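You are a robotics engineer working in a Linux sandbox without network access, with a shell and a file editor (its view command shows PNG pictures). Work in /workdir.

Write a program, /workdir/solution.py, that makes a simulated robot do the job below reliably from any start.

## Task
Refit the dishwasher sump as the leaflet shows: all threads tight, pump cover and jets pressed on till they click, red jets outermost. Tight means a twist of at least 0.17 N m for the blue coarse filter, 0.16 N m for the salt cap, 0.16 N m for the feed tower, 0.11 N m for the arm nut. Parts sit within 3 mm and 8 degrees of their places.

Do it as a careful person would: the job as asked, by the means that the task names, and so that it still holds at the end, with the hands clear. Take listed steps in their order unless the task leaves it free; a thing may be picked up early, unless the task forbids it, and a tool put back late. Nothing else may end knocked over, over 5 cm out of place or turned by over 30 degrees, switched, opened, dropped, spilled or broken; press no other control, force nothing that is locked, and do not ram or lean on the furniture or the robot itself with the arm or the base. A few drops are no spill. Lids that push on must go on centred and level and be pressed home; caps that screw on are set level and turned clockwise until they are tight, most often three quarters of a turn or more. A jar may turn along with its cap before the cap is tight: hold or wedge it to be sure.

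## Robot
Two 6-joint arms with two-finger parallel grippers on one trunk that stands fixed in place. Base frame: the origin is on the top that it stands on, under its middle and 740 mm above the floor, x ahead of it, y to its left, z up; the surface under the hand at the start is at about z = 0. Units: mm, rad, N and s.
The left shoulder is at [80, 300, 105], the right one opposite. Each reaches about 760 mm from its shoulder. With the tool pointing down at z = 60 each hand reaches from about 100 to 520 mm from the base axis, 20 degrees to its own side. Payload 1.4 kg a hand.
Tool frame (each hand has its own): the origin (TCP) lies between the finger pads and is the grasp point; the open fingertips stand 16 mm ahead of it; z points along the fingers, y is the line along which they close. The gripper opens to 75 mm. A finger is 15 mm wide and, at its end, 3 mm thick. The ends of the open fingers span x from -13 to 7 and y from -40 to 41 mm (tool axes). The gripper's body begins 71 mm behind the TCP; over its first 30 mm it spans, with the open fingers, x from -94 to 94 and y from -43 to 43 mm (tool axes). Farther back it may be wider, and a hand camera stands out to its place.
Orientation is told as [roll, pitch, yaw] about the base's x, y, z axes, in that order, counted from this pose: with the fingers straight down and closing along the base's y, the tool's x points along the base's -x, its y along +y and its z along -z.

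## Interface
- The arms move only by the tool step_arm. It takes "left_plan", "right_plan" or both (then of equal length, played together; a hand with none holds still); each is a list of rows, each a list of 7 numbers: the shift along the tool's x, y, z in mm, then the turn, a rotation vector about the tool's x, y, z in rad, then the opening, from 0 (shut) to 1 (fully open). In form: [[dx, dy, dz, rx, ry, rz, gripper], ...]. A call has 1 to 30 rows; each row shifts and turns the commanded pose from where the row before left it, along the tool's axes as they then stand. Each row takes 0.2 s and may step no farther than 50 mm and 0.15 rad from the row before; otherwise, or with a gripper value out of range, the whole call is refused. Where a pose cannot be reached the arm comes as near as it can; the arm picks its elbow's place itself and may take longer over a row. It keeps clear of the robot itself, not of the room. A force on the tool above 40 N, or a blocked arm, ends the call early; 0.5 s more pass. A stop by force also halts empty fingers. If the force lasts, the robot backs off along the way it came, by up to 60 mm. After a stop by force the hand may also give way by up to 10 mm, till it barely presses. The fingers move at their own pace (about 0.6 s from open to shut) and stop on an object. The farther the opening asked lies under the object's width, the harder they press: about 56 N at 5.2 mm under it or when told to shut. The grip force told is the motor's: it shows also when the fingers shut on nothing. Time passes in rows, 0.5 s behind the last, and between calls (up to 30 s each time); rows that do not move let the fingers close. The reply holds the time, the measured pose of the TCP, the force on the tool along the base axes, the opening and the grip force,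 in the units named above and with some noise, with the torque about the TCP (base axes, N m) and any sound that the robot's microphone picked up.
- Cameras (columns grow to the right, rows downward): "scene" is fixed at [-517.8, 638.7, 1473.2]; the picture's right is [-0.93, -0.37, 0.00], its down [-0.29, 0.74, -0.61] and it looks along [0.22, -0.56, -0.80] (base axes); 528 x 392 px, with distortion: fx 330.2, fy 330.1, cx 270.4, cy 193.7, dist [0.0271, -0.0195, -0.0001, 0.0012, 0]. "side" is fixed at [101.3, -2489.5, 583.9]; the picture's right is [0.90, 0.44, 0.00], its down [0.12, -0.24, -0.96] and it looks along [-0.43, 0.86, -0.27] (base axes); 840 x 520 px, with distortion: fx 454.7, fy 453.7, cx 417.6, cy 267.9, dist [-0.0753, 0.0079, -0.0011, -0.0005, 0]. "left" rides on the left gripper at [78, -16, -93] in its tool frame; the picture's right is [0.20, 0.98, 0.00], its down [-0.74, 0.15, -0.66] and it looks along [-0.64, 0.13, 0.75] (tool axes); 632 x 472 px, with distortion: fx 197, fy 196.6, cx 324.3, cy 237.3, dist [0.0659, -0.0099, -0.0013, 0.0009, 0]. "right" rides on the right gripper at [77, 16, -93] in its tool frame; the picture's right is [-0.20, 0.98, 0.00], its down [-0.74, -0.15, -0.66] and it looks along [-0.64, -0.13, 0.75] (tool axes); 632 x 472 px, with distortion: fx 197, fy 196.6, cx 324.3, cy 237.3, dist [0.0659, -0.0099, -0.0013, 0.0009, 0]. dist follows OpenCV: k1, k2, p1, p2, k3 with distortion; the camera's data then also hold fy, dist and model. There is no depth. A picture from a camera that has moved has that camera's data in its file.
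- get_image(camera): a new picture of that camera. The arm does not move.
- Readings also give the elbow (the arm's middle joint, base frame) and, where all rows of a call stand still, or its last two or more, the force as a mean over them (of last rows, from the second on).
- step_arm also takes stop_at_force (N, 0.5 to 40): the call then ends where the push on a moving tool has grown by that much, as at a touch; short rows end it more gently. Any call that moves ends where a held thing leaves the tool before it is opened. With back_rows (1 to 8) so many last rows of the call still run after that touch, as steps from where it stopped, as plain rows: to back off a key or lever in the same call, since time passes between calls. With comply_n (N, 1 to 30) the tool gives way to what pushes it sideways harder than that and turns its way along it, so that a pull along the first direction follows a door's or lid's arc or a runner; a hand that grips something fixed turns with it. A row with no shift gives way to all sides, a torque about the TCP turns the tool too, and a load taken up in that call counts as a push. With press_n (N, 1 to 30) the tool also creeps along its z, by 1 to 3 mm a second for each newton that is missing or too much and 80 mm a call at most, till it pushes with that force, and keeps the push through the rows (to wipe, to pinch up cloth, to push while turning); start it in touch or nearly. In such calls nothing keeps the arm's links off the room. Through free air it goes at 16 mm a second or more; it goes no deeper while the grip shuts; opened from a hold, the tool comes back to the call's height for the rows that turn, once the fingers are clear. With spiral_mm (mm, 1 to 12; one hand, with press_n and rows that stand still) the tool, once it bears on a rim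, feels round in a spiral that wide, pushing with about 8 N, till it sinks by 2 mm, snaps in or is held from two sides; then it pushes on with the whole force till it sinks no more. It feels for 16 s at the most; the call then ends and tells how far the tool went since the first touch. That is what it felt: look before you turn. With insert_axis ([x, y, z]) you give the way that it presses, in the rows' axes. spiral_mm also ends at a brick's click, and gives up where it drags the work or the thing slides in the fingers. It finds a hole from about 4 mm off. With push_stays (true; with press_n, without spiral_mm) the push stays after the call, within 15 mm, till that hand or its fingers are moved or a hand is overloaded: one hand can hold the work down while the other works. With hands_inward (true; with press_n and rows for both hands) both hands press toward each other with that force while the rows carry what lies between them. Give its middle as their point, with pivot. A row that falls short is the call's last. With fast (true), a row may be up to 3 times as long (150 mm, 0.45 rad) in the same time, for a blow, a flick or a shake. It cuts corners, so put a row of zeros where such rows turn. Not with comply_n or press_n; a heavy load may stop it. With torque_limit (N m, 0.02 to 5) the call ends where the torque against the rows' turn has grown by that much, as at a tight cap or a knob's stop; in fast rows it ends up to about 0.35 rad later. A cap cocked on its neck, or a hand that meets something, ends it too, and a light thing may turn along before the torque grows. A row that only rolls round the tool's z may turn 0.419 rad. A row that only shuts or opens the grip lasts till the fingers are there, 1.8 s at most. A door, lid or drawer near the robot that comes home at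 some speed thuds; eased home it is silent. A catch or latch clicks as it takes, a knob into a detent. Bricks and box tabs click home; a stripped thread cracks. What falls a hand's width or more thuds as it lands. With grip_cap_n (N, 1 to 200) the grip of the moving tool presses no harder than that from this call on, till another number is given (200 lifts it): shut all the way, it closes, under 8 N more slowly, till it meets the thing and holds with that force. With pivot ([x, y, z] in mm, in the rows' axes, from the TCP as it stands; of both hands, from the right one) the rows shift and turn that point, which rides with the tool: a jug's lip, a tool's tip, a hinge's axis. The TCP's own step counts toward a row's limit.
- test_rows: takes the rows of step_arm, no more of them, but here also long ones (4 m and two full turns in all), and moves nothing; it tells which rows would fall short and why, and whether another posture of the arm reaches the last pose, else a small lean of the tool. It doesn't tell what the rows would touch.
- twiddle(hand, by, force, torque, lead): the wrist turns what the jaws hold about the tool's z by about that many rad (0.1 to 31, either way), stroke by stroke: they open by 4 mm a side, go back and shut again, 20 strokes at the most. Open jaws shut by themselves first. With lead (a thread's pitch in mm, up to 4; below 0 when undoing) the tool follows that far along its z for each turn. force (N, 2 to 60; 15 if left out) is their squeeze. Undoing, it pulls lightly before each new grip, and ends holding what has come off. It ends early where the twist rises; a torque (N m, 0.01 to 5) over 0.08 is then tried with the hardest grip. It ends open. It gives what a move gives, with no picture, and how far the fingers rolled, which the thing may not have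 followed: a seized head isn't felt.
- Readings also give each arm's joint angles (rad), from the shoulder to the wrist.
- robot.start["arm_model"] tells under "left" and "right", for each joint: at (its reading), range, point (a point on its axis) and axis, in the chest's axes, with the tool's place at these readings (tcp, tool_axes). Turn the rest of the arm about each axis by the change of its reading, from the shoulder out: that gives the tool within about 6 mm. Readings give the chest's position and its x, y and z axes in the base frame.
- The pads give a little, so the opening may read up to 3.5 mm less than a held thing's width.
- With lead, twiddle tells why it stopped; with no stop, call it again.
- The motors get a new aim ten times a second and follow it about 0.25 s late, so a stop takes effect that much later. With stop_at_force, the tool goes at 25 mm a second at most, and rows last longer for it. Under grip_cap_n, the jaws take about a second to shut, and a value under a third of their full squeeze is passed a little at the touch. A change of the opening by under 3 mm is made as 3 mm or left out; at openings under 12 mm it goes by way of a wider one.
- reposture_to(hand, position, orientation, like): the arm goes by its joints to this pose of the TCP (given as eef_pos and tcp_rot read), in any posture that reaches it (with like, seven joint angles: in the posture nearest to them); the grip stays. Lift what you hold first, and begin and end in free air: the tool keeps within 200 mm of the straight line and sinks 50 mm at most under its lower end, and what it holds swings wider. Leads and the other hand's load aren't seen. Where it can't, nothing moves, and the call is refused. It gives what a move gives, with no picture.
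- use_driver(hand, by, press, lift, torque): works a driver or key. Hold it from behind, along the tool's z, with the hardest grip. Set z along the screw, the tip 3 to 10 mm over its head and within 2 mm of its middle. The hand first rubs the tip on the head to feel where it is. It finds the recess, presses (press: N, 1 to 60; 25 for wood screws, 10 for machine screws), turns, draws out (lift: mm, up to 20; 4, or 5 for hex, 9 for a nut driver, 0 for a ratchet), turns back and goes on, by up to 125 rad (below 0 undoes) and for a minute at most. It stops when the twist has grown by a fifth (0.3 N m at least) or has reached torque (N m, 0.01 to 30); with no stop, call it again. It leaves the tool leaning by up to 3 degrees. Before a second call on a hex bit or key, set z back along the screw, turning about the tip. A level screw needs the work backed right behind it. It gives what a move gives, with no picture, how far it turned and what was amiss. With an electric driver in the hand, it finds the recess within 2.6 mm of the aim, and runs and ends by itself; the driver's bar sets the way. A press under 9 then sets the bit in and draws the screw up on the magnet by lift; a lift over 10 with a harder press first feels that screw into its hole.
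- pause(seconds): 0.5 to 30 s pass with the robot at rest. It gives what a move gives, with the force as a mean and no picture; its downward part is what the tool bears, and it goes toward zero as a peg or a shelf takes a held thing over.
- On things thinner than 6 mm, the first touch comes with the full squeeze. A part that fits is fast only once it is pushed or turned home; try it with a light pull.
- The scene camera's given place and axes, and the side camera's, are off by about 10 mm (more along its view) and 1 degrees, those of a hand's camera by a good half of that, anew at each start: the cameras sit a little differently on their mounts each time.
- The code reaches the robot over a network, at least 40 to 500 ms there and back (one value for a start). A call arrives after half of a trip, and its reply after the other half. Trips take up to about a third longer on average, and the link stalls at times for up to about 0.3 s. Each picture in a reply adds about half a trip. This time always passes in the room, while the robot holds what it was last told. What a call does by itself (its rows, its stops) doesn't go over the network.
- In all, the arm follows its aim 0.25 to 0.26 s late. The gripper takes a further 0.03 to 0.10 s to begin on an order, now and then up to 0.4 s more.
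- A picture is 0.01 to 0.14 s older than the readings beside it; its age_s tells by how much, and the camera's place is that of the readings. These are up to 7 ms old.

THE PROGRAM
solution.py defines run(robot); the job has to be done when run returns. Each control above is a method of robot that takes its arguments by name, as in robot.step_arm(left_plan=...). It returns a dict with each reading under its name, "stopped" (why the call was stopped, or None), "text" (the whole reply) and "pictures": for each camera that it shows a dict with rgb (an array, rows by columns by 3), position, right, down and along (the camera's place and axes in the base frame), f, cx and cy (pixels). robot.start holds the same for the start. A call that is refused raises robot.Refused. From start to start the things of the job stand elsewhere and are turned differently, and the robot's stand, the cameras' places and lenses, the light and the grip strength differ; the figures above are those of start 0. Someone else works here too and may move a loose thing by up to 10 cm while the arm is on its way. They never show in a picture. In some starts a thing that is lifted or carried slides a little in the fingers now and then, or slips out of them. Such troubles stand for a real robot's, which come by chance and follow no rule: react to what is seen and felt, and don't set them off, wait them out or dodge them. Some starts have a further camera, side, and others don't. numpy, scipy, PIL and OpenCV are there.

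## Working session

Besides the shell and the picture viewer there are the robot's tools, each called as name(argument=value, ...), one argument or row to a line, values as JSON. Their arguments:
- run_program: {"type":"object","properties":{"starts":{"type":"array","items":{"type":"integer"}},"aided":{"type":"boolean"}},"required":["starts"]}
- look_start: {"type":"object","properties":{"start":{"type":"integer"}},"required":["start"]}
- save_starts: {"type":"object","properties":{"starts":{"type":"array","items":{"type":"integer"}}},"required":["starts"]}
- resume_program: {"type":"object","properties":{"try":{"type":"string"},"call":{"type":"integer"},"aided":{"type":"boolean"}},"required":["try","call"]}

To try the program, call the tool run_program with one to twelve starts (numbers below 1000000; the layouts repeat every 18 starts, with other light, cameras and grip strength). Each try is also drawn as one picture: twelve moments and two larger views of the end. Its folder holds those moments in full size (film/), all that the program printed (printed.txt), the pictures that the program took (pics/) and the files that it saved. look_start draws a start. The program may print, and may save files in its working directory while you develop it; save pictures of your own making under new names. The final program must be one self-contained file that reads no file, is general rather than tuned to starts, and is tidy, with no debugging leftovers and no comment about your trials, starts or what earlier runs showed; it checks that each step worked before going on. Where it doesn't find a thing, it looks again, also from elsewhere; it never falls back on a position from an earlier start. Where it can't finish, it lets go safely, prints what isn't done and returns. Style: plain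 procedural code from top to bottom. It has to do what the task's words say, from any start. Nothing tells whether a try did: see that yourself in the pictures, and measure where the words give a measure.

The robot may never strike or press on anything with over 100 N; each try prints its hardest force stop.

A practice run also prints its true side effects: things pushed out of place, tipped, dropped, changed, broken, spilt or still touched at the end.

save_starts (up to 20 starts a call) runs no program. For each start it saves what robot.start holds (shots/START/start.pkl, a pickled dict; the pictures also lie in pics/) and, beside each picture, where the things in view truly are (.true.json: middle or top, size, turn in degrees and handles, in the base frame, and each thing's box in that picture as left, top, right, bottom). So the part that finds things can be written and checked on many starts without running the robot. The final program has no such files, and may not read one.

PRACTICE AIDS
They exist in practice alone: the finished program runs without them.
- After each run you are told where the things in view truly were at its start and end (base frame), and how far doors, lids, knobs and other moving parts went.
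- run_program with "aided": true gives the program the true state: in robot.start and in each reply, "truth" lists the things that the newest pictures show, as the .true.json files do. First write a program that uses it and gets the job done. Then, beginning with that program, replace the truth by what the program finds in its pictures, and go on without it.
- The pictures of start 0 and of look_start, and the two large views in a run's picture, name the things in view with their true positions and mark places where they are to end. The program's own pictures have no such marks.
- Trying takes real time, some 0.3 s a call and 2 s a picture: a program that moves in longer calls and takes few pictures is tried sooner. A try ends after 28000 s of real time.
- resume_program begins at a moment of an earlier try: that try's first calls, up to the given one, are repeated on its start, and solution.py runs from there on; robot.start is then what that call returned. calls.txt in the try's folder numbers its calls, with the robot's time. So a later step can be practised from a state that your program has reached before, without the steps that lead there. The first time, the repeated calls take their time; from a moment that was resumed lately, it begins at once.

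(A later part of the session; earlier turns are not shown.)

```bash
cd /workdir; python3 -c "
import json,pickle
for s in range(18):
    t=json.load(open(f'shots/{s}/pics/000_scene.true.json'))['things']
    d=pickle.load(open(f'shots/{s}/start.pkl','rb'))
    print('---',s, list(d['pictures']), d['left_eef_pos'], d['right_eef_pos'], d['chest position'], d['pictures']['left']['f'], d['pictures']['left']['rgb'].shape, d['pictures']['scene']['position'], d['pictures']['scene']['rgb'].shape)
    for x in sorted(t,key=lambda x:x['name']):
        print('   ',x['name'],x['centre'],x.get('size'),x.get('yaw'),x.get('tilt'),x.get('foot_top_z'))
"
```

```text
--- 0 ['scene', 'right', 'left', 'side'] [395.3, 295.2, 120.9] [397.0, -296.3, 124.6] [-0.0, 0.1, 104.9] 197.0 (472, 632, 3) [-517.8  638.7 1473.2] (392, 528, 3)
    arm nut [179.0, 157.0, 10.0] [30.0, 30.0, 20.0] 12.0 0 [0.0, 20.0]
    blue coarse filter [325.0, 415.0, 37.0] [50.0, 50.0, 52.0] -168.0 0 [11.0, 63.0]
    dishwasher sump [400.0, 10.0, 32.0] [284.0, 188.0, 42.0] -90.0 0 [11.0, 53.0]
    feed tower [318.0, 303.0, 28.0] [36.0, 36.0, 104.0] 155.0 91 [9.0, 47.0]
    fine filter [470.0, 400.0, 32.0] [46.0, 46.0, 42.0] 94.0 0 [11.0, 53.0]
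    flat sieve [433.0, 245.0, 19.0] [104.0, 104.0, 16.0] -90.0 0 [11.0, 27.0]
    green jet [449.0, -273.0, 20.0] [16.0, 16.0, 18.0] 165.0 0 [11.0, 29.0]
    green jet [324.0, -235.0, 20.0] [16.0, 16.0, 18.0] -23.0 0 [11.0, 29.0]
    pump cover [283.0, -309.0, 28.0] [51.0, 51.0, 33.0] 149.0 0 [11.0, 44.0]
    pump impeller [161.0, -72.0, 14.0] [34.0, 34.0, 27.0] -9.0 0 [0.0, 27.0]
    red jet [482.0, -201.0, 20.0] [16.0, 16.0, 18.0] -147.0 0 [11.0, 29.0]
    red jet [529.0, -340.0, 9.0] [16.0, 16.0, 18.0] -134.0 180 [0.0, 18.0]
    red tea towel [366.0, -581.0, 25.0] None None None None
    salt cap [392.0, -378.0, 27.0] [52.0, 52.0, 31.0] -151.0 0 [11.0, 42.0]
    salt strainer [317.0, -173.0, 24.0] [36.0, 36.0, 25.0] 37.0 0 [11.0, 36.0]
    spray arm [246.0, 10.0, 24.0] [296.0, 46.0, 25.0] -90.0 0 [11.0, 36.0]
--- 1 ['scene', 'right', 'left', 'side'] [396.5, 295.5, 130.7] [397.1, -296.0, 124.4] [-0.0, 0.1, 105.1] 197.0 (472, 632, 3) [-85.1  -7.2 616.5] (392, 528, 3)
    arm nut [195.0, 244.0, 10.0] [30.0, 30.0, 20.0] -82.0 0 [0.0, 20.0]
    blue coarse filter [322.0, 345.0, 37.0] [50.0, 50.0, 52.0] 117.0 0 [11.0, 63.0]
    dishwasher sump [400.0, -40.0, 32.0] [284.0, 188.0, 42.0] -90.0 0 [11.0, 53.0]
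    feed tower [335.0, 194.0, 28.0] [36.0, 36.0, 104.0] -105.0 91 [9.0, 47.0]
    fine filter [475.0, 325.0, 32.0] [46.0, 46.0, 42.0] -108.0 0 [11.0, 53.0]
    flat sieve [433.0, 195.0, 19.0] [104.0, 104.0, 16.0] -90.0 0 [11.0, 27.0]
    green jet [491.0, -470.0, 9.0] [16.0, 16.0, 18.0] -136.0 0 [0.0, 18.0]
    green jet [434.0, -440.0, 20.0] [16.0, 16.0, 18.0] 76.0 0 [11.0, 29.0]
    pump cover [222.0, -213.0, 28.0] [51.0, 51.0, 33.0] -46.0 0 [11.0, 44.0]
    pump impeller [201.0, -411.0, 20.0] [34.0, 34.0, 27.0] 35.0 27 [-3.0, 42.0]
    red jet [386.0, -218.0, 20.0] [16.0, 16.0, 18.0] 171.0 0 [11.0, 29.0]
    red jet [382.0, -426.0, 20.0] [16.0, 16.0, 18.0] -26.0 0 [11.0, 29.0]
    salt cap [455.0, -359.0, 27.0] [52.0, 52.0, 31.0] -46.0 0 [11.0, 42.0]
    salt strainer [343.0, -255.0, 24.0] [36.0, 36.0, 25.0] -90.0 0 [11.0, 36.0]
    spray arm [148.0, -7.0, 13.0] [296.0, 46.0, 25.0] -76.0 0 [0.0, 25.0]
    yellow bearing ring [253.0, 195.0, 26.0] [32.0, 32.0, 9.0] -90.0 0 [21.0, 30.0]
--- 2 ['scene', 'right', 'left', 'side'] [236.9, 499.1, 120.2] [396.7, -295.4, 124.5] [-0.0, -0.1, 104.9] 197.0 (472, 632, 3) [ 344.9  709.4 1159.7] (392, 528, 3)
    arm nut [181.0, 375.0, 10.0] [30.0, 30.0, 20.0] -178.0 0 [0.0, 20.0]
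    blue coarse filter [323.0, 541.0, 37.0] [50.0, 50.0, 52.0] -46.0 0 [11.0, 63.0]
    brush pot [178.0, 535.0, -242.0] [54.0, 54.0, 84.0] -90.0 0 [-284.0, -200.0]
    feed tower [356.0, 422.0, 28.0] [36.0, 36.0, 104.0] -21.0 91 [9.0, 47.0]
    fine filter [409.0, 556.0, 32.0] [46.0, 46.0, 42.0] 12.0 0 [11.0, 53.0]
    flat sieve [457.0, 384.0, 19.0] [104.0, 104.0, 16.0] -167.0 0 [11.0, 27.0]
    green jet [461.0, -196.0, 20.0] [16.0, 16.0, 18.0] 93.0 0 [11.0, 29.0]
    outlet tee [346.0, -286.0, -231.0] [73.0, 42.0, 106.0] -90.0 0 [-284.0, -178.0]
    pump cover [194.0, -142.0, 23.0] [51.0, 51.0, 33.0] -112.0 15 [-2.0, 47.0]
    pump impeller [172.0, 42.0, 14.0] [34.0, 34.0, 27.0] -60.0 0 [0.0, 27.0]
    red jet [497.0, -106.0, 20.0] [16.0, 16.0, 18.0] 113.0 0 [11.0, 29.0]
    red tea towel [366.0, -431.0, 25.0] None None None None
    salt cap [442.0, -273.0, 22.0] [52.0, 52.0, 31.0] -70.0 16 [-2.0, 46.0]
    salt strainer [301.0, -32.0, 24.0] [36.0, 36.0, 25.0] -158.0 0 [11.0, 36.0]
    spray arm [246.0, 160.0, 24.0] [296.0, 46.0, 25.0] -90.0 0 [11.0, 36.0]
    yellow bearing ring [253.0, 395.0, 26.0] [32.0, 32.0, 9.0] -90.0 0 [21.0, 30.0]
--- 3 ['scene', 'right', 'left', 'side'] [395.8, 295.2, 120.8] [397.0, -295.6, 124.3] [0.0, 0.1, 105.1] 197.0 (472, 632, 3) [-400.9  677.7 1519. ] (392, 528, 3)
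    arm nut [280.0, 345.0, 21.0] [30.0, 30.0, 20.0] 127.0 0 [11.0, 31.0]
    blue coarse filter [488.0, 473.0, 37.0] [50.0, 50.0, 52.0] -164.0 0 [11.0, 63.0]
    dishwasher sump [400.0, 60.0, 32.0] [284.0, 188.0, 42.0] -90.0 0 [11.0, 53.0]
    feed tower [347.0, 349.0, 28.0] [36.0, 36.0, 104.0] -45.0 91 [9.0, 47.0]
    fine filter [355.0, 427.0, 32.0] [46.0, 46.0, 42.0] -156.0 0 [11.0, 53.0]
    flat sieve [457.0, 352.0, 19.0] [104.0, 104.0, 16.0] 98.0 0 [11.0, 27.0]
    green jet [419.0, -218.0, 20.0] [16.0, 16.0, 18.0] -80.0 0 [11.0, 29.0]
    green jet [306.0, -320.0, 20.0] [16.0, 16.0, 18.0] -106.0 0 [11.0, 29.0]
    pump cover [188.0, -228.0, 22.0] [51.0, 51.0, 33.0] 21.0 13 [-2.0, 45.0]
    pump impeller [242.0, -329.0, 25.0] [34.0, 34.0, 27.0] 81.0 0 [11.0, 38.0]
    red jet [415.0, -136.0, 20.0] [16.0, 16.0, 18.0] -15.0 0 [11.0, 29.0]
    red jet [412.0, -368.0, 9.0] [16.0, 16.0, 18.0] -54.0 0 [0.0, 18.0]
    salt cap [479.0, -262.0, 27.0] [52.0, 52.0, 31.0] -28.0 0 [11.0, 42.0]
    salt strainer [362.0, -157.0, 24.0] [36.0, 36.0, 25.0] -11.0 0 [11.0, 36.0]
    spray arm [186.0, 78.0, 13.0] [296.0, 46.0, 25.0] -92.0 0 [0.0, 25.0]
    yellow bearing ring [253.0, 295.0, 26.0] [32.0, 32.0, 9.0] -90.0 0 [21.0, 30.0]
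--- 4 ['scene', 'right', 'left', 'side'] [395.3, 295.2, 121.8] [394.2, -295.9, 125.7] [-0.1, -0.1, 104.9] 197.0 (472, 632, 3) [ -114.1 -2600.4  1279.5] (392, 528, 3)
    blue coarse filter [292.0, 372.0, 37.0] [50.0, 50.0, 52.0] -26.0 0 [11.0, 63.0]
    dishwasher sump [400.0, 60.0, 32.0] [284.0, 188.0, 42.0] -90.0 0 [11.0, 53.0]
    feed tower [464.0, 452.0, 27.0] [36.0, 36.0, 104.0] -14.0 87 [4.0, 51.0]
    fine filter [354.0, 471.0, 32.0] [46.0, 46.0, 42.0] -101.0 0 [11.0, 53.0]
    flat sieve [433.0, 295.0, 19.0] [104.0, 104.0, 16.0] -90.0 0 [11.0, 27.0]
    green jet [432.0, -329.0, 20.0] [16.0, 16.0, 18.0] -133.0 0 [11.0, 29.0]
    green jet [495.0, -369.0, 8.0] [16.0, 16.0, 18.0] 180.0 90 [-3.0, 19.0]
    pump cover [227.0, -273.0, 28.0] [51.0, 51.0, 33.0] -4.0 0 [11.0, 44.0]
    pump impeller [238.0, -107.0, 25.0] [34.0, 34.0, 27.0] 98.0 0 [11.0, 38.0]
    red jet [530.0, -158.0, 9.0] [16.0, 16.0, 18.0] 73.0 134 [-5.0, 23.0]
    red jet [482.0, -253.0, 20.0] [16.0, 16.0, 18.0] 151.0 0 [11.0, 29.0]
    red tea towel [366.0, -531.0, 25.0] None None None None
    salt cap [322.0, -280.0, 27.0] [52.0, 52.0, 31.0] 163.0 0 [11.0, 42.0]
    salt strainer [375.0, -127.0, 24.0] [36.0, 36.0, 25.0] -132.0 0 [11.0, 36.0]
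    spray arm [245.0, 97.0, 24.0] [296.0, 46.0, 25.0] 88.0 0 [11.0, 36.0]
    yellow bearing ring [253.0, 295.0, 26.0] [32.0, 32.0, 9.0] -90.0 0 [21.0, 30.0]
--- 5 ['scene', 'right', 'left', 'side'] [250.4, 488.6, 120.5] [396.9, -295.6, 124.5] [0.0, 0.2, 105.0] 197.0 (472, 632, 3) [-86.1  18.4 617.4] (392, 528, 3)
    arm nut [162.0, 392.0, 10.0] [30.0, 30.0, 20.0] 143.0 0 [0.0, 20.0]
    blue coarse filter [377.0, 517.0, 37.0] [50.0, 50.0, 52.0] -167.0 0 [11.0, 63.0]
    feed tower [532.0, 716.0, 17.0] [36.0, 36.0, 104.0] 68.0 91 [-4.0, 39.0]
    fine filter [515.0, 441.0, 28.0] [46.0, 46.0, 42.0] 2.0 24 [-1.0, 57.0]
    flat sieve [341.0, 406.0, 19.0] [104.0, 104.0, 16.0] -81.0 0 [11.0, 27.0]
    green jet [523.0, -206.0, 9.0] [16.0, 16.0, 18.0] -63.0 134 [-5.0, 23.0]
    green jet [298.0, -76.0, 20.0] [16.0, 16.0, 18.0] 138.0 0 [11.0, 29.0]
    pump cover [272.0, -220.0, 28.0] [51.0, 51.0, 33.0] 151.0 0 [11.0, 44.0]
    pump impeller [172.0, -58.0, 14.0] [34.0, 34.0, 27.0] 38.0 0 [0.0, 27.0]
    red jet [458.0, -14.0, 20.0] [16.0, 16.0, 18.0] -77.0 0 [11.0, 29.0]
    red jet [392.0, -139.0, 20.0] [16.0, 16.0, 18.0] -171.0 0 [11.0, 29.0]
    red tea towel [366.0, -431.0, 25.0] None None None None
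    salt cap [426.0, -273.0, 22.0] [52.0, 52.0, 31.0] -164.0 16 [-2.0, 46.0]
    salt strainer [343.0, -55.0, 24.0] [36.0, 36.0, 25.0] -90.0 0 [11.0, 36.0]
    spray arm [219.0, 177.0, 24.0] [296.0, 46.0, 25.0] -90.0 0 [11.0, 36.0]
    yellow bearing ring [253.0, 395.0, 26.0] [32.0, 32.0, 9.0] -90.0 0 [21.0, 30.0]
--- 6 ['scene', 'right', 'left', 'side'] [398.1, 295.8, 110.1] [396.1, -295.4, 124.3] [0.1, 0.0, 105.0] 197.0 (472, 632, 3) [ -909.2 -2452.2   619.3] (392, 528, 3)
    arm nut [223.0, 247.0, 21.0] [30.0, 30.0, 20.0] -99.0 0 [11.0, 31.0]
    blue coarse filter [420.0, 446.0, 37.0] [50.0, 50.0, 52.0] -127.0 0 [11.0, 63.0]
    dishwasher sump [400.0, 60.0, 32.0] [284.0, 188.0, 42.0] -90.0 0 [11.0, 53.0]
    feed tower [327.0, 281.0, 28.0] [36.0, 36.0, 104.0] -105.0 91 [2.0, 54.0]
    fine filter [330.0, 525.0, 23.0] [46.0, 46.0, 42.0] -174.0 90 [-8.0, 54.0]
    flat sieve [433.0, 295.0, 19.0] [104.0, 104.0, 16.0] -90.0 0 [11.0, 27.0]
    green jet [409.0, -182.0, 20.0] [16.0, 16.0, 18.0] -113.0 0 [11.0, 29.0]
    green jet [388.0, -411.0, 8.0] [16.0, 16.0, 18.0] -9.0 90 [-3.0, 19.0]
    pump cover [273.0, -188.0, 28.0] [51.0, 51.0, 33.0] 51.0 0 [11.0, 44.0]
    pump impeller [156.0, -79.0, 14.0] [34.0, 34.0, 27.0] 33.0 0 [0.0, 27.0]
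    red jet [493.0, -130.0, 20.0] [16.0, 16.0, 18.0] -68.0 0 [11.0, 29.0]
    red jet [441.0, -342.0, 20.0] [16.0, 16.0, 18.0] -115.0 0 [11.0, 29.0]
    red tea towel [366.0, -531.0, 25.0] None None None None
    salt cap [296.0, -312.0, 27.0] [52.0, 52.0, 31.0] -161.0 0 [11.0, 42.0]
    salt strainer [343.0, -155.0, 24.0] [36.0, 36.0, 25.0] -90.0 0 [11.0, 36.0]
    spray arm [246.0, 60.0, 24.0] [296.0, 46.0, 25.0] -90.0 0 [11.0, 36.0]
--- 7 ['scene', 'right', 'left', 'side'] [397.6, 295.1, 121.4] [397.9, -295.5, 124.2] [0.2, 0.0, 104.8] 197.0 (472, 632, 3) [ 195.7  683.2 1347. ] (392, 528, 3)
    arm nut [148.0, 312.0, 10.0] [30.0, 30.0, 20.0] 9.0 0 [0.0, 20.0]
    blue coarse filter [294.0, 459.0, 37.0] [50.0, 50.0, 52.0] -37.0 0 [11.0, 63.0]
    dishwasher sump [400.0, 60.0, 32.0] [284.0, 188.0, 42.0] -90.0 0 [11.0, 53.0]
    feed tower [502.0, 470.0, 27.0] [36.0, 36.0, 104.0] 47.0 80 [0.0, 53.0]
    fine filter [403.0, 390.0, 32.0] [46.0, 46.0, 42.0] -173.0 0 [11.0, 53.0]
    flat sieve [433.0, 295.0, 19.0] [104.0, 104.0, 16.0] -90.0 0 [11.0, 27.0]
    green jet [401.0, -170.0, 20.0] [16.0, 16.0, 18.0] -90.0 0 [11.0, 29.0]
    green jet [298.0, -175.0, 20.0] [16.0, 16.0, 18.0] 155.0 0 [11.0, 29.0]
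    pump cover [172.0, -84.0, 17.0] [51.0, 51.0, 33.0] 2.0 0 [0.0, 33.0]
    pump impeller [162.0, 85.0, 14.0] [34.0, 34.0, 27.0] -43.0 0 [0.0, 27.0]
    red jet [456.0, -105.0, 20.0] [16.0, 16.0, 18.0] 26.0 0 [11.0, 29.0]
    red jet [410.0, -378.0, 9.0] [16.0, 16.0, 18.0] -36.0 134 [-4.0, 22.0]
    salt cap [479.0, -350.0, 27.0] [52.0, 52.0, 31.0] -159.0 0 [11.0, 42.0]
    salt strainer [399.0, -123.0, 24.0] [36.0, 36.0, 25.0] -135.0 0 [11.0, 36.0]
    spray arm [246.0, 60.0, 24.0] [296.0, 46.0, 25.0] -90.0 0 [11.0, 36.0]
    yellow bearing ring [253.0, 295.0, 26.0] [32.0, 32.0, 9.0] -90.0 0 [21.0, 30.0]
--- 8 ['scene', 'right', 'left', 'side'] [396.1, 296.0, 122.3] [395.5, -295.7, 125.9] [0.1, -0.0, 105.0] 197.0 (472, 632, 3) [ -958.  -2622.6   620.9] (392, 528, 3)
    arm nut [194.0, 211.0, 10.0] [30.0, 30.0, 20.0] -159.0 0 [0.0, 20.0]
    beige work board [358.0, -40.0, 11.0] [840.0, 296.0, 21.0] -90.0 0 [0.0, 21.0]
    blue coarse filter [343.0, 351.0, 37.0] [50.0, 50.0, 52.0] 170.0 0 [11.0, 63.0]
    dishwasher sump [400.0, -40.0, 32.0] [284.0, 188.0, 42.0] -90.0 0 [11.0, 53.0]
    feed tower [333.0, 215.0, 63.0] [36.0, 36.0, 104.0] -90.0 0 [11.0, 115.0]
    fine filter [473.0, 318.0, 32.0] [46.0, 46.0, 42.0] 30.0 0 [11.0, 53.0]
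    flat sieve [433.0, 195.0, 19.0] [104.0, 104.0, 16.0] -90.0 0 [11.0, 27.0]
    green jet [485.0, -388.0, 20.0] [16.0, 16.0, 18.0] 116.0 0 [11.0, 29.0]
    pump cover [248.0, -25.0, 28.0] [51.0, 51.0, 33.0] 87.0 0 [11.0, 44.0]
    pump impeller [154.0, 20.0, 14.0] [34.0, 34.0, 27.0] 127.0 0 [0.0, 27.0]
    red jet [428.0, -210.0, 20.0] [16.0, 16.0, 18.0] 145.0 0 [11.0, 29.0]
    red jet [483.0, -324.0, 20.0] [16.0, 16.0, 18.0] 36.0 0 [11.0, 29.0]
    salt cap [326.0, -355.0, 27.0] [52.0, 52.0, 31.0] 180.0 0 [11.0, 42.0]
    salt strainer [373.0, -219.0, 24.0] [36.0, 36.0, 25.0] 87.0 0 [11.0, 36.0]
    spray arm [166.0, -316.0, 13.0] [296.0, 46.0, 25.0] -99.0 0 [0.0, 25.0]
    yellow bearing ring [253.0, 195.0, 26.0] [32.0, 32.0, 9.0] -90.0 0 [21.0, 30.0]
--- 9 ['scene', 'right', 'left', 'side'] [398.2, 294.4, 120.6] [396.3, -295.0, 124.5] [0.1, -0.0, 104.9] 197.0 (472, 632, 3) [-93.7  16.6 610.3] (392, 528, 3)
    blue coarse filter [326.0, 473.0, 37.0] [50.0, 50.0, 52.0] -173.0 0 [11.0, 63.0]
    dishwasher sump [400.0, 60.0, 32.0] [284.0, 188.0, 42.0] -90.0 0 [11.0, 53.0]
    feed tower [333.0, 315.0, 63.0] [36.0, 36.0, 104.0] -90.0 0 [11.0, 115.0]
    fine filter [436.0, 492.0, 27.0] [46.0, 46.0, 42.0] -69.0 21 [-3.0, 58.0]
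    flat sieve [432.0, 308.0, 19.0] [104.0, 104.0, 16.0] 95.0 0 [11.0, 27.0]
    green jet [348.0, -209.0, 20.0] [16.0, 16.0, 18.0] -46.0 0 [11.0, 29.0]
    green jet [411.0, -251.0, 20.0] [16.0, 16.0, 18.0] -47.0 0 [11.0, 29.0]
    pump cover [251.0, -193.0, 28.0] [51.0, 51.0, 33.0] 141.0 0 [11.0, 44.0]
    pump impeller [171.0, 58.0, 14.0] [34.0, 34.0, 27.0] 110.0 0 [0.0, 27.0]
    red jet [492.0, -158.0, 20.0] [16.0, 16.0, 18.0] -155.0 0 [11.0, 29.0]
    red jet [404.0, -298.0, 20.0] [16.0, 16.0, 18.0] -149.0 0 [11.0, 29.0]
    red tea towel [366.0, -531.0, 25.0] None None None None
    salt cap [507.0, -357.0, 22.0] [52.0, 52.0, 31.0] -42.0 15 [0.0, 43.0]
    salt strainer [348.0, -116.0, 24.0] [36.0, 36.0, 25.0] -10.0 0 [11.0, 36.0]
    spray arm [246.0, 60.0, 24.0] [296.0, 46.0, 25.0] -90.0 0 [11.0, 36.0]
    yellow bearing ring [253.0, 295.0, 26.0] [32.0, 32.0, 9.0] -90.0 0 [21.0, 30.0]
--- 10 ['scene', 'right', 'left', 'side'] [250.1, 487.2, 127.0] [396.5, -295.5, 124.6] [-0.2, -0.1, 104.9] 197.0 (472, 632, 3) [-87.4  30.7 620.1] (392, 528, 3)
    arm nut [182.0, 459.0, 10.0] [30.0, 30.0, 20.0] 107.0 0 [0.0, 20.0]
    blue coarse filter [462.0, 396.0, 37.0] [50.0, 50.0, 52.0] -50.0 0 [11.0, 63.0]
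    feed tower [343.0, 475.0, 28.0] [36.0, 36.0, 104.0] -89.0 91 [9.0, 47.0]
    fine filter [327.0, 572.0, 32.0] [46.0, 46.0, 42.0] 163.0 0 [11.0, 53.0]
    flat sieve [445.0, 534.0, 19.0] [104.0, 104.0, 16.0] 174.0 0 [11.0, 27.0]
    green jet [477.0, -269.0, 9.0] [16.0, 16.0, 18.0] -76.0 0 [0.0, 18.0]
    green jet [353.0, -252.0, 20.0] [16.0, 16.0, 18.0] 15.0 0 [11.0, 29.0]
    pump cover [279.0, -157.0, 28.0] [51.0, 51.0, 33.0] 86.0 0 [11.0, 44.0]
    pump impeller [150.0, -11.0, 14.0] [34.0, 34.0, 27.0] -157.0 0 [0.0, 27.0]
    red jet [514.0, -42.0, 9.0] [16.0, 16.0, 18.0] 101.0 0 [0.0, 18.0]
    red jet [377.0, -209.0, 20.0] [16.0, 16.0, 18.0] -66.0 0 [11.0, 29.0]
    red tea towel [366.0, -431.0, 25.0] None None None None
    salt cap [437.0, -201.0, 27.0] [52.0, 52.0, 31.0] -30.0 0 [11.0, 42.0]
    salt strainer [313.0, -36.0, 24.0] [36.0, 36.0, 25.0] 102.0 0 [11.0, 36.0]
    spray arm [230.0, 127.0, 24.0] [296.0, 46.0, 25.0] 95.0 0 [11.0, 36.0]
    yellow bearing ring [253.0, 395.0, 26.0] [32.0, 32.0, 9.0] -90.0 0 [21.0, 30.0]
--- 11 ['scene', 'right', 'left', 'side'] [396.6, 295.7, 128.7] [397.0, -296.2, 124.6] [-0.1, -0.1, 105.2] 197.0 (472, 632, 3) [ 239.9  497.3 1359.1] (392, 528, 3)
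    arm nut [251.0, 356.0, 21.0] [30.0, 30.0, 20.0] -27.0 0 [11.0, 31.0]
    blue coarse filter [332.0, 401.0, 37.0] [50.0, 50.0, 52.0] 114.0 0 [11.0, 63.0]
    dishwasher sump [400.0, 10.0, 32.0] [284.0, 188.0, 42.0] -90.0 0 [11.0, 53.0]
    feed tower [418.0, 417.0, 28.0] [36.0, 36.0, 104.0] 149.0 91 [9.0, 47.0]
    fine filter [438.0, 355.0, 32.0] [46.0, 46.0, 42.0] -90.0 0 [11.0, 53.0]
    flat sieve [433.0, 245.0, 19.0] [104.0, 104.0, 16.0] -90.0 0 [11.0, 27.0]
    green jet [501.0, -372.0, 20.0] [16.0, 16.0, 18.0] 4.0 0 [11.0, 29.0]
    green jet [355.0, -245.0, 20.0] [16.0, 16.0, 18.0] -173.0 0 [11.0, 29.0]
    pump cover [229.0, -345.0, 28.0] [51.0, 51.0, 33.0] 114.0 0 [11.0, 44.0]
    pump impeller [249.0, -175.0, 25.0] [34.0, 34.0, 27.0] 25.0 0 [11.0, 38.0]
    red jet [392.0, -170.0, 20.0] [16.0, 16.0, 18.0] 118.0 0 [11.0, 29.0]
    red jet [297.0, -272.0, 20.0] [16.0, 16.0, 18.0] 67.0 0 [11.0, 29.0]
    red tea towel [366.0, -581.0, 25.0] None None None None
    salt cap [360.0, -336.0, 27.0] [52.0, 52.0, 31.0] 11.0 0 [11.0, 42.0]
    salt strainer [343.0, -205.0, 24.0] [36.0, 36.0, 25.0] -90.0 0 [11.0, 36.0]
    spray arm [203.0, 67.0, 22.0] [296.0, 46.0, 25.0] -110.0 17 [-6.0, 49.0]
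--- 12 ['scene', 'right', 'left', 'side'] [241.4, 494.6, 120.3] [397.5, -296.0, 124.2] [0.1, -0.0, 105.0] 197.0 (472, 632, 3) [ 620.4  -23.1 1454.2] (392, 528, 3)
    arm nut [170.0, 335.0, 10.0] [30.0, 30.0, 20.0] -109.0 0 [0.0, 20.0]
    blue coarse filter [301.0, 487.0, 37.0] [50.0, 50.0, 52.0] 17.0 0 [11.0, 63.0]
    feed tower [333.0, 415.0, 63.0] [36.0, 36.0, 104.0] -90.0 0 [11.0, 115.0]
    fine filter [358.0, 622.0, 23.0] [46.0, 46.0, 42.0] 174.0 90 [-9.0, 55.0]
    flat sieve [433.0, 395.0, 19.0] [104.0, 104.0, 16.0] -90.0 0 [11.0, 27.0]
    green jet [343.0, -143.0, 20.0] [16.0, 16.0, 18.0] 85.0 0 [11.0, 29.0]
    green jet [413.0, -86.0, 20.0] [16.0, 16.0, 18.0] 169.0 0 [11.0, 29.0]
    pump cover [218.0, -155.0, 28.0] [51.0, 51.0, 33.0] 154.0 0 [11.0, 44.0]
    pump impeller [177.0, 23.0, 14.0] [34.0, 34.0, 27.0] 60.0 0 [0.0, 27.0]
    red jet [451.0, -48.0, 20.0] [16.0, 16.0, 18.0] -102.0 0 [11.0, 29.0]
    red jet [313.0, -218.0, 20.0] [16.0, 16.0, 18.0] 42.0 0 [11.0, 29.0]
    red tea towel [366.0, -431.0, 25.0] None None None None
    salt cap [509.0, -234.0, 25.0] [52.0, 52.0, 31.0] -136.0 24 [-4.0, 54.0]
    salt strainer [343.0, -55.0, 24.0] [36.0, 36.0, 25.0] -90.0 0 [11.0, 36.0]
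    spray arm [246.0, 160.0, 24.0] [296.0, 46.0, 25.0] -90.0 0 [11.0, 36.0]
    yellow bearing ring [253.0, 395.0, 26.0] [32.0, 32.0, 9.0] -90.0 0 [21.0, 30.0]
--- 13 ['scene', 'right', 'left', 'side'] [396.4, 295.4, 121.8] [397.1, -296.2, 124.5] [-0.0, 0.2, 105.1] 197.0 (472, 632, 3) [ -644.2 -2502.9  1000.1] (392, 528, 3)
    arm nut [125.0, 241.0, 10.0] [30.0, 30.0, 20.0] -26.0 0 [0.0, 20.0]
    blue coarse filter [356.0, 295.0, 37.0] [50.0, 50.0, 52.0] 12.0 0 [11.0, 63.0]
    feed tower [265.0, 385.0, 27.0] [36.0, 36.0, 104.0] 92.0 80 [0.0, 53.0]
    fine filter [417.0, 393.0, 27.0] [46.0, 46.0, 42.0] 26.0 20 [-3.0, 57.0]
    flat sieve [383.0, 195.0, 19.0] [104.0, 104.0, 16.0] -90.0 0 [11.0, 27.0]
    green jet [349.0, -261.0, 20.0] [16.0, 16.0, 18.0] 103.0 0 [11.0, 29.0]
    green jet [443.0, -287.0, 20.0] [16.0, 16.0, 18.0] -179.0 0 [11.0, 29.0]
    pump cover [117.0, -167.0, 17.0] [51.0, 51.0, 33.0] -149.0 0 [0.0, 33.0]
    pump impeller [150.0, -410.0, 19.0] [34.0, 34.0, 27.0] -102.0 26 [-2.0, 40.0]
    red jet [398.0, -230.0, 20.0] [16.0, 16.0, 18.0] -90.0 0 [11.0, 29.0]
    red jet [425.0, -443.0, 20.0] [16.0, 16.0, 18.0] -33.0 0 [11.0, 29.0]
    salt cap [295.0, -331.0, 27.0] [52.0, 52.0, 31.0] 38.0 0 [11.0, 42.0]
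    salt strainer [286.0, -232.0, 24.0] [36.0, 36.0, 25.0] 6.0 0 [11.0, 36.0]
    spray arm [196.0, -40.0, 24.0] [296.0, 46.0, 25.0] -90.0 0 [11.0, 36.0]
    sump leaflet [570.0, -100.0, 133.0] [420.0, 193.0, 265.0] -90.0 0 [0.0, 265.0]
    yellow bearing ring [203.0, 195.0, 26.0] [32.0, 32.0, 9.0] -90.0 0 [21.0, 30.0]
--- 14 ['scene', 'right', 'left', 'side'] [267.9, 468.8, 120.0] [396.5, -295.8, 124.0] [-0.1, -0.0, 104.9] 197.0 (472, 632, 3) [-605.3  770.2 1441.1] (392, 528, 3)
    arm nut [198.0, 356.0, 15.0] [30.0, 30.0, 20.0] -89.0 23 [0.0, 30.0]
    blue coarse filter [393.0, 569.0, 22.0] [50.0, 50.0, 52.0] 17.0 82 [-16.0, 60.0]
    feed tower [295.0, 435.0, 28.0] [36.0, 36.0, 104.0] -9.0 91 [9.0, 47.0]
    fine filter [494.0, 446.0, 32.0] [46.0, 46.0, 42.0] -20.0 0 [11.0, 53.0]
    flat sieve [433.0, 345.0, 19.0] [104.0, 104.0, 16.0] -90.0 0 [11.0, 27.0]
    green jet [396.0, -297.0, 20.0] [16.0, 16.0, 18.0] 12.0 0 [11.0, 29.0]
    green jet [532.0, -308.0, 9.0] [16.0, 16.0, 18.0] 65.0 134 [-5.0, 23.0]
    outlet tee [346.0, -336.0, -231.0] [73.0, 42.0, 106.0] -90.0 0 [-284.0, -178.0]
    pump cover [162.0, -203.0, 17.0] [51.0, 51.0, 33.0] -126.0 0 [0.0, 33.0]
    pump impeller [177.0, 9.0, 14.0] [34.0, 34.0, 27.0] -162.0 0 [0.0, 27.0]
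    red jet [412.0, -86.0, 20.0] [16.0, 16.0, 18.0] 149.0 0 [11.0, 29.0]
    red tea towel [366.0, -481.0, 25.0] None None None None
    salt cap [424.0, -206.0, 27.0] [52.0, 52.0, 31.0] -127.0 0 [11.0, 42.0]
    salt strainer [479.0, -79.0, 24.0] [36.0, 36.0, 25.0] -64.0 0 [11.0, 36.0]
    spray arm [246.0, 110.0, 24.0] [296.0, 46.0, 25.0] -90.0 0 [11.0, 36.0]
    yellow bearing ring [253.0, 345.0, 26.0] [32.0, 32.0, 9.0] -90.0 0 [21.0, 30.0]
--- 15 ['scene', 'right', 'left', 'side'] [246.4, 491.3, 124.9] [398.0, -295.6, 128.1] [0.0, -0.0, 104.9] 197.0 (472, 632, 3) [-1009.8 -2335.7   768.4] (392, 528, 3)
    arm nut [194.0, 382.0, 10.0] [30.0, 30.0, 20.0] 144.0 0 [0.0, 20.0]
    blue coarse filter [345.0, 581.0, 23.0] [50.0, 50.0, 52.0] -12.0 82 [-13.0, 58.0]
    brush pot [178.0, 485.0, -242.0] [54.0, 54.0, 84.0] -90.0 0 [-284.0, -200.0]
    feed tower [320.0, 457.0, 28.0] [36.0, 36.0, 104.0] -91.0 91 [9.0, 47.0]
    fine filter [440.0, 488.0, 32.0] [46.0, 46.0, 42.0] -130.0 0 [11.0, 53.0]
    flat sieve [433.0, 345.0, 19.0] [104.0, 104.0, 16.0] -90.0 0 [11.0, 27.0]
    green jet [400.0, -254.0, 20.0] [16.0, 16.0, 18.0] 177.0 0 [11.0, 29.0]
    outlet tee [346.0, -336.0, -231.0] [73.0, 42.0, 106.0] -90.0 0 [-284.0, -178.0]
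    pump cover [168.0, -132.0, 17.0] [51.0, 51.0, 33.0] -127.0 0 [0.0, 33.0]
    red jet [404.0, -102.0, 20.0] [16.0, 16.0, 18.0] -89.0 0 [11.0, 29.0]
    red jet [515.0, -117.0, 8.0] [16.0, 16.0, 18.0] 92.0 90 [-3.0, 19.0]
    red tea towel [366.0, -481.0, 25.0] None None None None
    salt cap [409.0, -175.0, 27.0] [52.0, 52.0, 31.0] -165.0 0 [11.0, 42.0]
    salt strainer [350.0, -93.0, 24.0] [36.0, 36.0, 25.0] 100.0 0 [11.0, 36.0]
    spray arm [246.0, 110.0, 24.0] [296.0, 46.0, 25.0] -90.0 0 [11.0, 36.0]
    yellow bearing ring [253.0, 345.0, 26.0] [32.0, 32.0, 9.0] -90.0 0 [21.0, 30.0]
--- 16 ['scene', 'right', 'left', 'side'] [397.8, 295.9, 113.6] [393.0, -296.2, 125.8] [0.0, -0.1, 105.0] 197.0 (472, 632, 3) [-86.   43.1 628.1] (392, 528, 3)
    arm nut [176.0, 508.0, 10.0] [30.0, 30.0, 20.0] -97.0 0 [0.0, 20.0]
    blue coarse filter [403.0, 705.0, 22.0] [50.0, 50.0, 52.0] 36.0 82 [-10.0, 55.0]
    dishwasher sump [400.0, 260.0, 32.0] [284.0, 188.0, 42.0] -90.0 0 [11.0, 53.0]
    feed tower [331.0, 593.0, 28.0] [36.0, 36.0, 104.0] 106.0 91 [9.0, 47.0]
    fine filter [521.0, 641.0, 27.0] [46.0, 46.0, 42.0] -149.0 18 [-3.0, 57.0]
    flat sieve [433.0, 495.0, 19.0] [104.0, 104.0, 16.0] -90.0 0 [11.0, 27.0]
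    green jet [482.0, 2.0, 20.0] [16.0, 16.0, 18.0] 141.0 0 [11.0, 29.0]
    green jet [407.0, -168.0, 9.0] [16.0, 16.0, 18.0] -139.0 0 [0.0, 18.0]
    pump cover [194.0, -74.0, 23.0] [51.0, 51.0, 33.0] -68.0 16 [-2.0, 48.0]
    pump impeller [203.0, -3.0, 21.0] [34.0, 34.0, 27.0] 178.0 32 [0.0, 41.0]
    red jet [521.0, 49.0, 8.0] [16.0, 16.0, 18.0] 88.0 90 [-2.0, 17.0]
    red jet [416.0, -101.0, 20.0] [16.0, 16.0, 18.0] -25.0 0 [11.0, 29.0]
    salt cap [344.0, -11.0, 27.0] [52.0, 52.0, 31.0] -4.0 0 [11.0, 42.0]
    salt strainer [450.0, 64.0, 24.0] [36.0, 36.0, 25.0] 55.0 0 [11.0, 36.0]
    spray arm [217.0, 317.0, 24.0] [296.0, 46.0, 25.0] -89.0 0 [11.0, 36.0]
    yellow bearing ring [253.0, 495.0, 26.0] [32.0, 32.0, 9.0] -90.0 0 [21.0, 30.0]
--- 17 ['scene', 'right', 'left', 'side'] [396.4, 295.6, 121.6] [395.0, -295.9, 125.4] [-0.1, -0.1, 105.1] 197.0 (472, 632, 3) [-1575.8   692.8  1342.9] (392, 528, 3)
    arm nut [171.0, 590.0, 10.0] [30.0, 30.0, 20.0] -14.0 0 [0.0, 20.0]
    blue coarse filter [437.0, 704.0, 22.0] [50.0, 50.0, 52.0] -175.0 82 [-16.0, 60.0]
    dishwasher sump [400.0, 260.0, 32.0] [284.0, 188.0, 42.0] -90.0 0 [11.0, 53.0]
    feed tower [364.0, 678.0, 27.0] [36.0, 36.0, 104.0] 122.0 80 [0.0, 53.0]
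    fine filter [337.0, 604.0, 32.0] [46.0, 46.0, 42.0] -176.0 0 [11.0, 53.0]
    flat sieve [433.0, 495.0, 19.0] [104.0, 104.0, 16.0] -90.0 0 [11.0, 27.0]
    green jet [404.0, -52.0, 20.0] [16.0, 16.0, 18.0] -127.0 0 [11.0, 29.0]
    green jet [515.0, -74.0, 9.0] [16.0, 16.0, 18.0] 168.0 0 [0.0, 18.0]
    pump cover [188.0, -79.0, 22.0] [51.0, 51.0, 33.0] 170.0 13 [-1.0, 45.0]
    pump impeller [252.0, 22.0, 25.0] [34.0, 34.0, 27.0] -52.0 0 [11.0, 38.0]
    red jet [471.0, 71.0, 20.0] [16.0, 16.0, 18.0] -96.0 0 [11.0, 29.0]
    red jet [427.0, -155.0, 20.0] [16.0, 16.0, 18.0] 38.0 0 [11.0, 29.0]
    salt cap [290.0, -105.0, 27.0] [52.0, 52.0, 31.0] 119.0 0 [11.0, 42.0]
    salt strainer [356.0, 43.0, 24.0] [36.0, 36.0, 25.0] -36.0 0 [11.0, 36.0]
    spray arm [204.0, 225.0, 20.0] [296.0, 46.0, 25.0] -95.0 23 [-6.0, 46.0]
    yellow bearing ring [253.0, 495.0, 26.0] [32.0, 32.0, 9.0] -90.0 0 [21.0, 30.0]
```

look_start(
  start=1,
)

```text
t: 0.0
left_eef_pos: [396.5, 295.5, 130.7]
left_tcp_rot: [-0.009, 0.009, 0.0]
left_wrist_force: [0.5, 0.0, 0.5]
left_ft_torque: [-0.02, 0.03, -0.03]
left_gripper_width: 75.0
left_grip_force: 0.0
left_joint angles: [0.009, 0.436, 0.0, 1.269, 1.443, 1.562, 0.009]
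left_elbow: [192.2, 299.0, 344.1]
right_eef_pos: [397.1, -296.0, 124.4]
right_tcp_rot: [0.005, 0.016, -0.004]
right_wrist_force: [0.0, 1.1, -0.4]
right_ft_torque: [0.0, -0.01, 0.04]
right_gripper_width: 75.0
right_grip_force: 0.1
right_joint angles: [0.007, 0.443, 0.0, 1.286, 1.428, 1.564, 0.012]
right_elbow: [192.9, -299.0, 343.0]
chest position: [-0.0, 0.1, 105.1]
chest axes: [[1.0, 0.0, 0.0], [0.0, 1.0, 0.0], [0.0, 0.0, 1.0]]
head pan, tilt: [-0.096, 1.033]
pictures: runs/002_start1/pics/000_scene.png, runs/002_start1/pics/000_right.png, runs/002_start1/pics/000_left.png, runs/002_start1/pics/000_side.png
```

View /workdir/runs/002_start1/pics/000_scene.png

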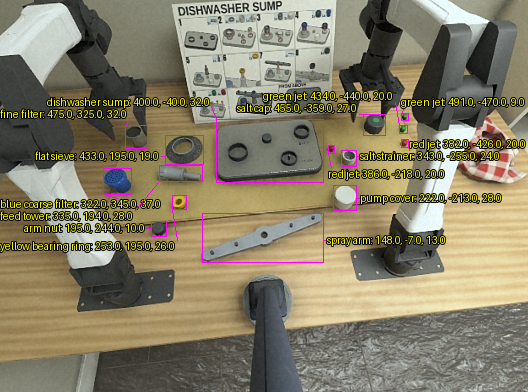

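```bash
cd /workdir; mkdir -p tmp; python3 -c "
import pickle,cv2,numpy as np
ims=[]
for s in [1,5,9,10]:
    d=pickle.load(open(f'shots/{s}/start.pkl','rb'))
    ims.append(cv2.resize(d['pictures']['scene']['rgb'][...,::-1],None,fx=1.5,fy=1.5,interpolation=cv2.INTER_CUBIC))
cv2.imwrite('tmp/a.png',np.vstack([np.hstack(ims[:2]),np.hstack(ims[2:])]))
"
```

```text
(no output)
```

View /workdir/tmp/a.png

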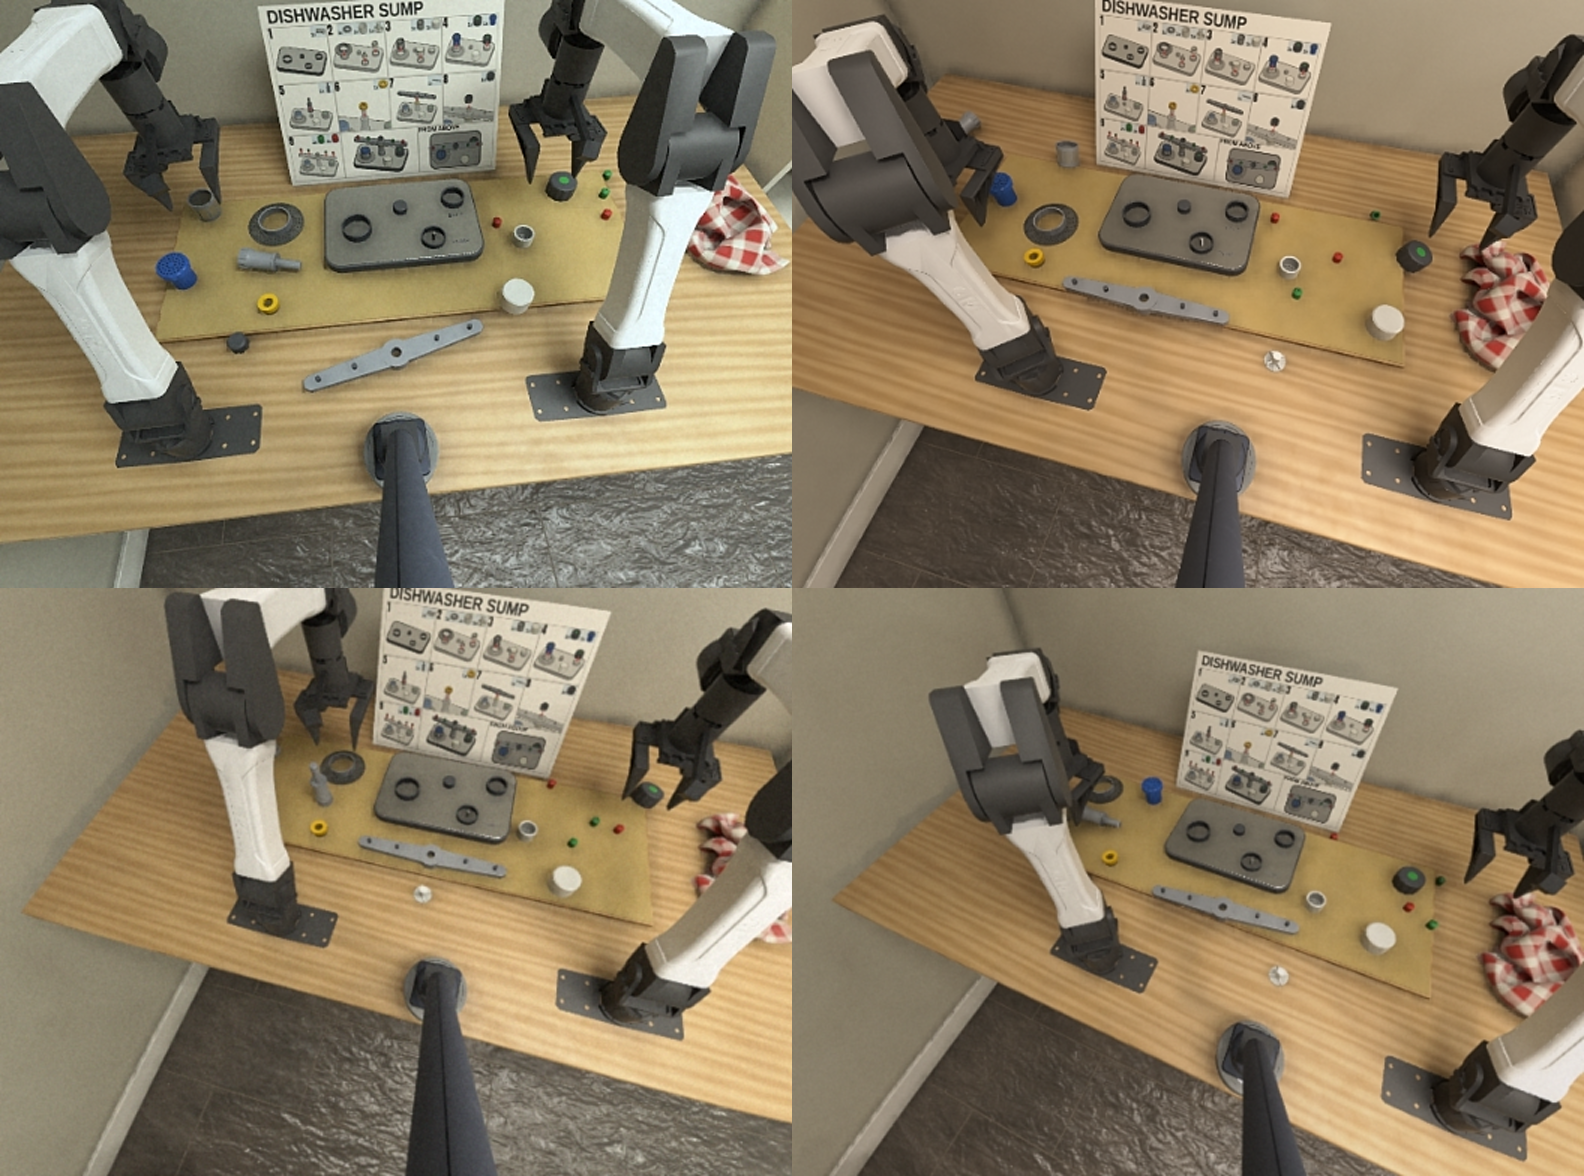

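```bash
cd /workdir; cat > solution.py <<'EOF'
import numpy as np, pickle, os, time
from scipy.spatial.transform import Rotation as Rot
R0 = np.diag([-1., 1., -1.])
def pose(r, h):
    return np.array(r[h+'_eef_pos'], float), Rot.from_euler('xyz', r[h+'_tcp_rot']).as_matrix() @ R0
def rpy(a,b,c): return Rot.from_euler('xyz', np.radians([a,b,c])).as_matrix() @ R0
def rows(p, R, p1, R1, g, step=40, turn=0.14):
    w = Rot.from_matrix(R.T @ R1).as_rotvec()
    n = int(max(1, np.ceil(np.linalg.norm(p1-p)/step), np.ceil(np.linalg.norm(w)/turn)))
    out=[]
    for i in range(n):
        Ri = R @ Rot.from_rotvec(w*i/n).as_matrix()
        out.append([*map(float, Ri.T @ (p1-p)/n), *map(float,w/n), g])
    return out
def run(robot):
    print(os.getcwd(), os.listdir('.'), os.path.exists('/workdir/shots'), os.cpu_count())
    print([a for a in dir(robot) if not a.startswith('_')])
    r = robot.start
    def go(h, p1, R1, g=1.0):
        nonlocal r
        p, R = pose(r, h)
        t=time.time()
        r = robot.step_arm(**{h+'_plan': rows(p, R, np.array(p1,float), R1, g)})
        p, R = pose(r, h)
        print('asked', p1, 'got', p, np.degrees(Rot.from_matrix(R@R1.T).as_rotvec()).round(1), r['stopped'], list(r.get('pictures',{})), round(time.time()-t,2), r['t'])
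    def pic(h):
        t=time.time()
        q = robot.get_image(camera=h)
        print('pic', time.time()-t, list(q))
        return q
    go('left', [395, 295, 250], rpy(0,0,0))
    print(r['text'])
    go('left', [380, 120, 260], rpy(0,-20,-20))
    pic('left')
    go('left', [440, 60, 250], rpy(0,-10,-20))
    pic('left')
    go('left', [430, 60, 150], rpy(0,-10,-20))
    pic('left')
    go('left', [480, 60, 180], rpy(0,0,-20))
    pic('left')
    go('left', [480, -40, 180], rpy(0,0,-20))
    pic('left')
    for i in range(4):
        r = robot.step_arm(left_plan=[[0,0,0,0,0,0,1]]*2)
        print(pose(r,'left')[0], r['left_tcp_rot'], r['left_wrist_force'], r['t'])
    go('left', [380, 20, 160], rpy(0,0,-20))
    pic('left')
    go('left', [380, 20, 200], rpy(0,30,-20))
    q=pic('left')
    print(q['text'])
    print(robot.test_rows(left_plan=[[0,-500,0,0,0,0,1]]))
EOF
```

```text
(no output)
```

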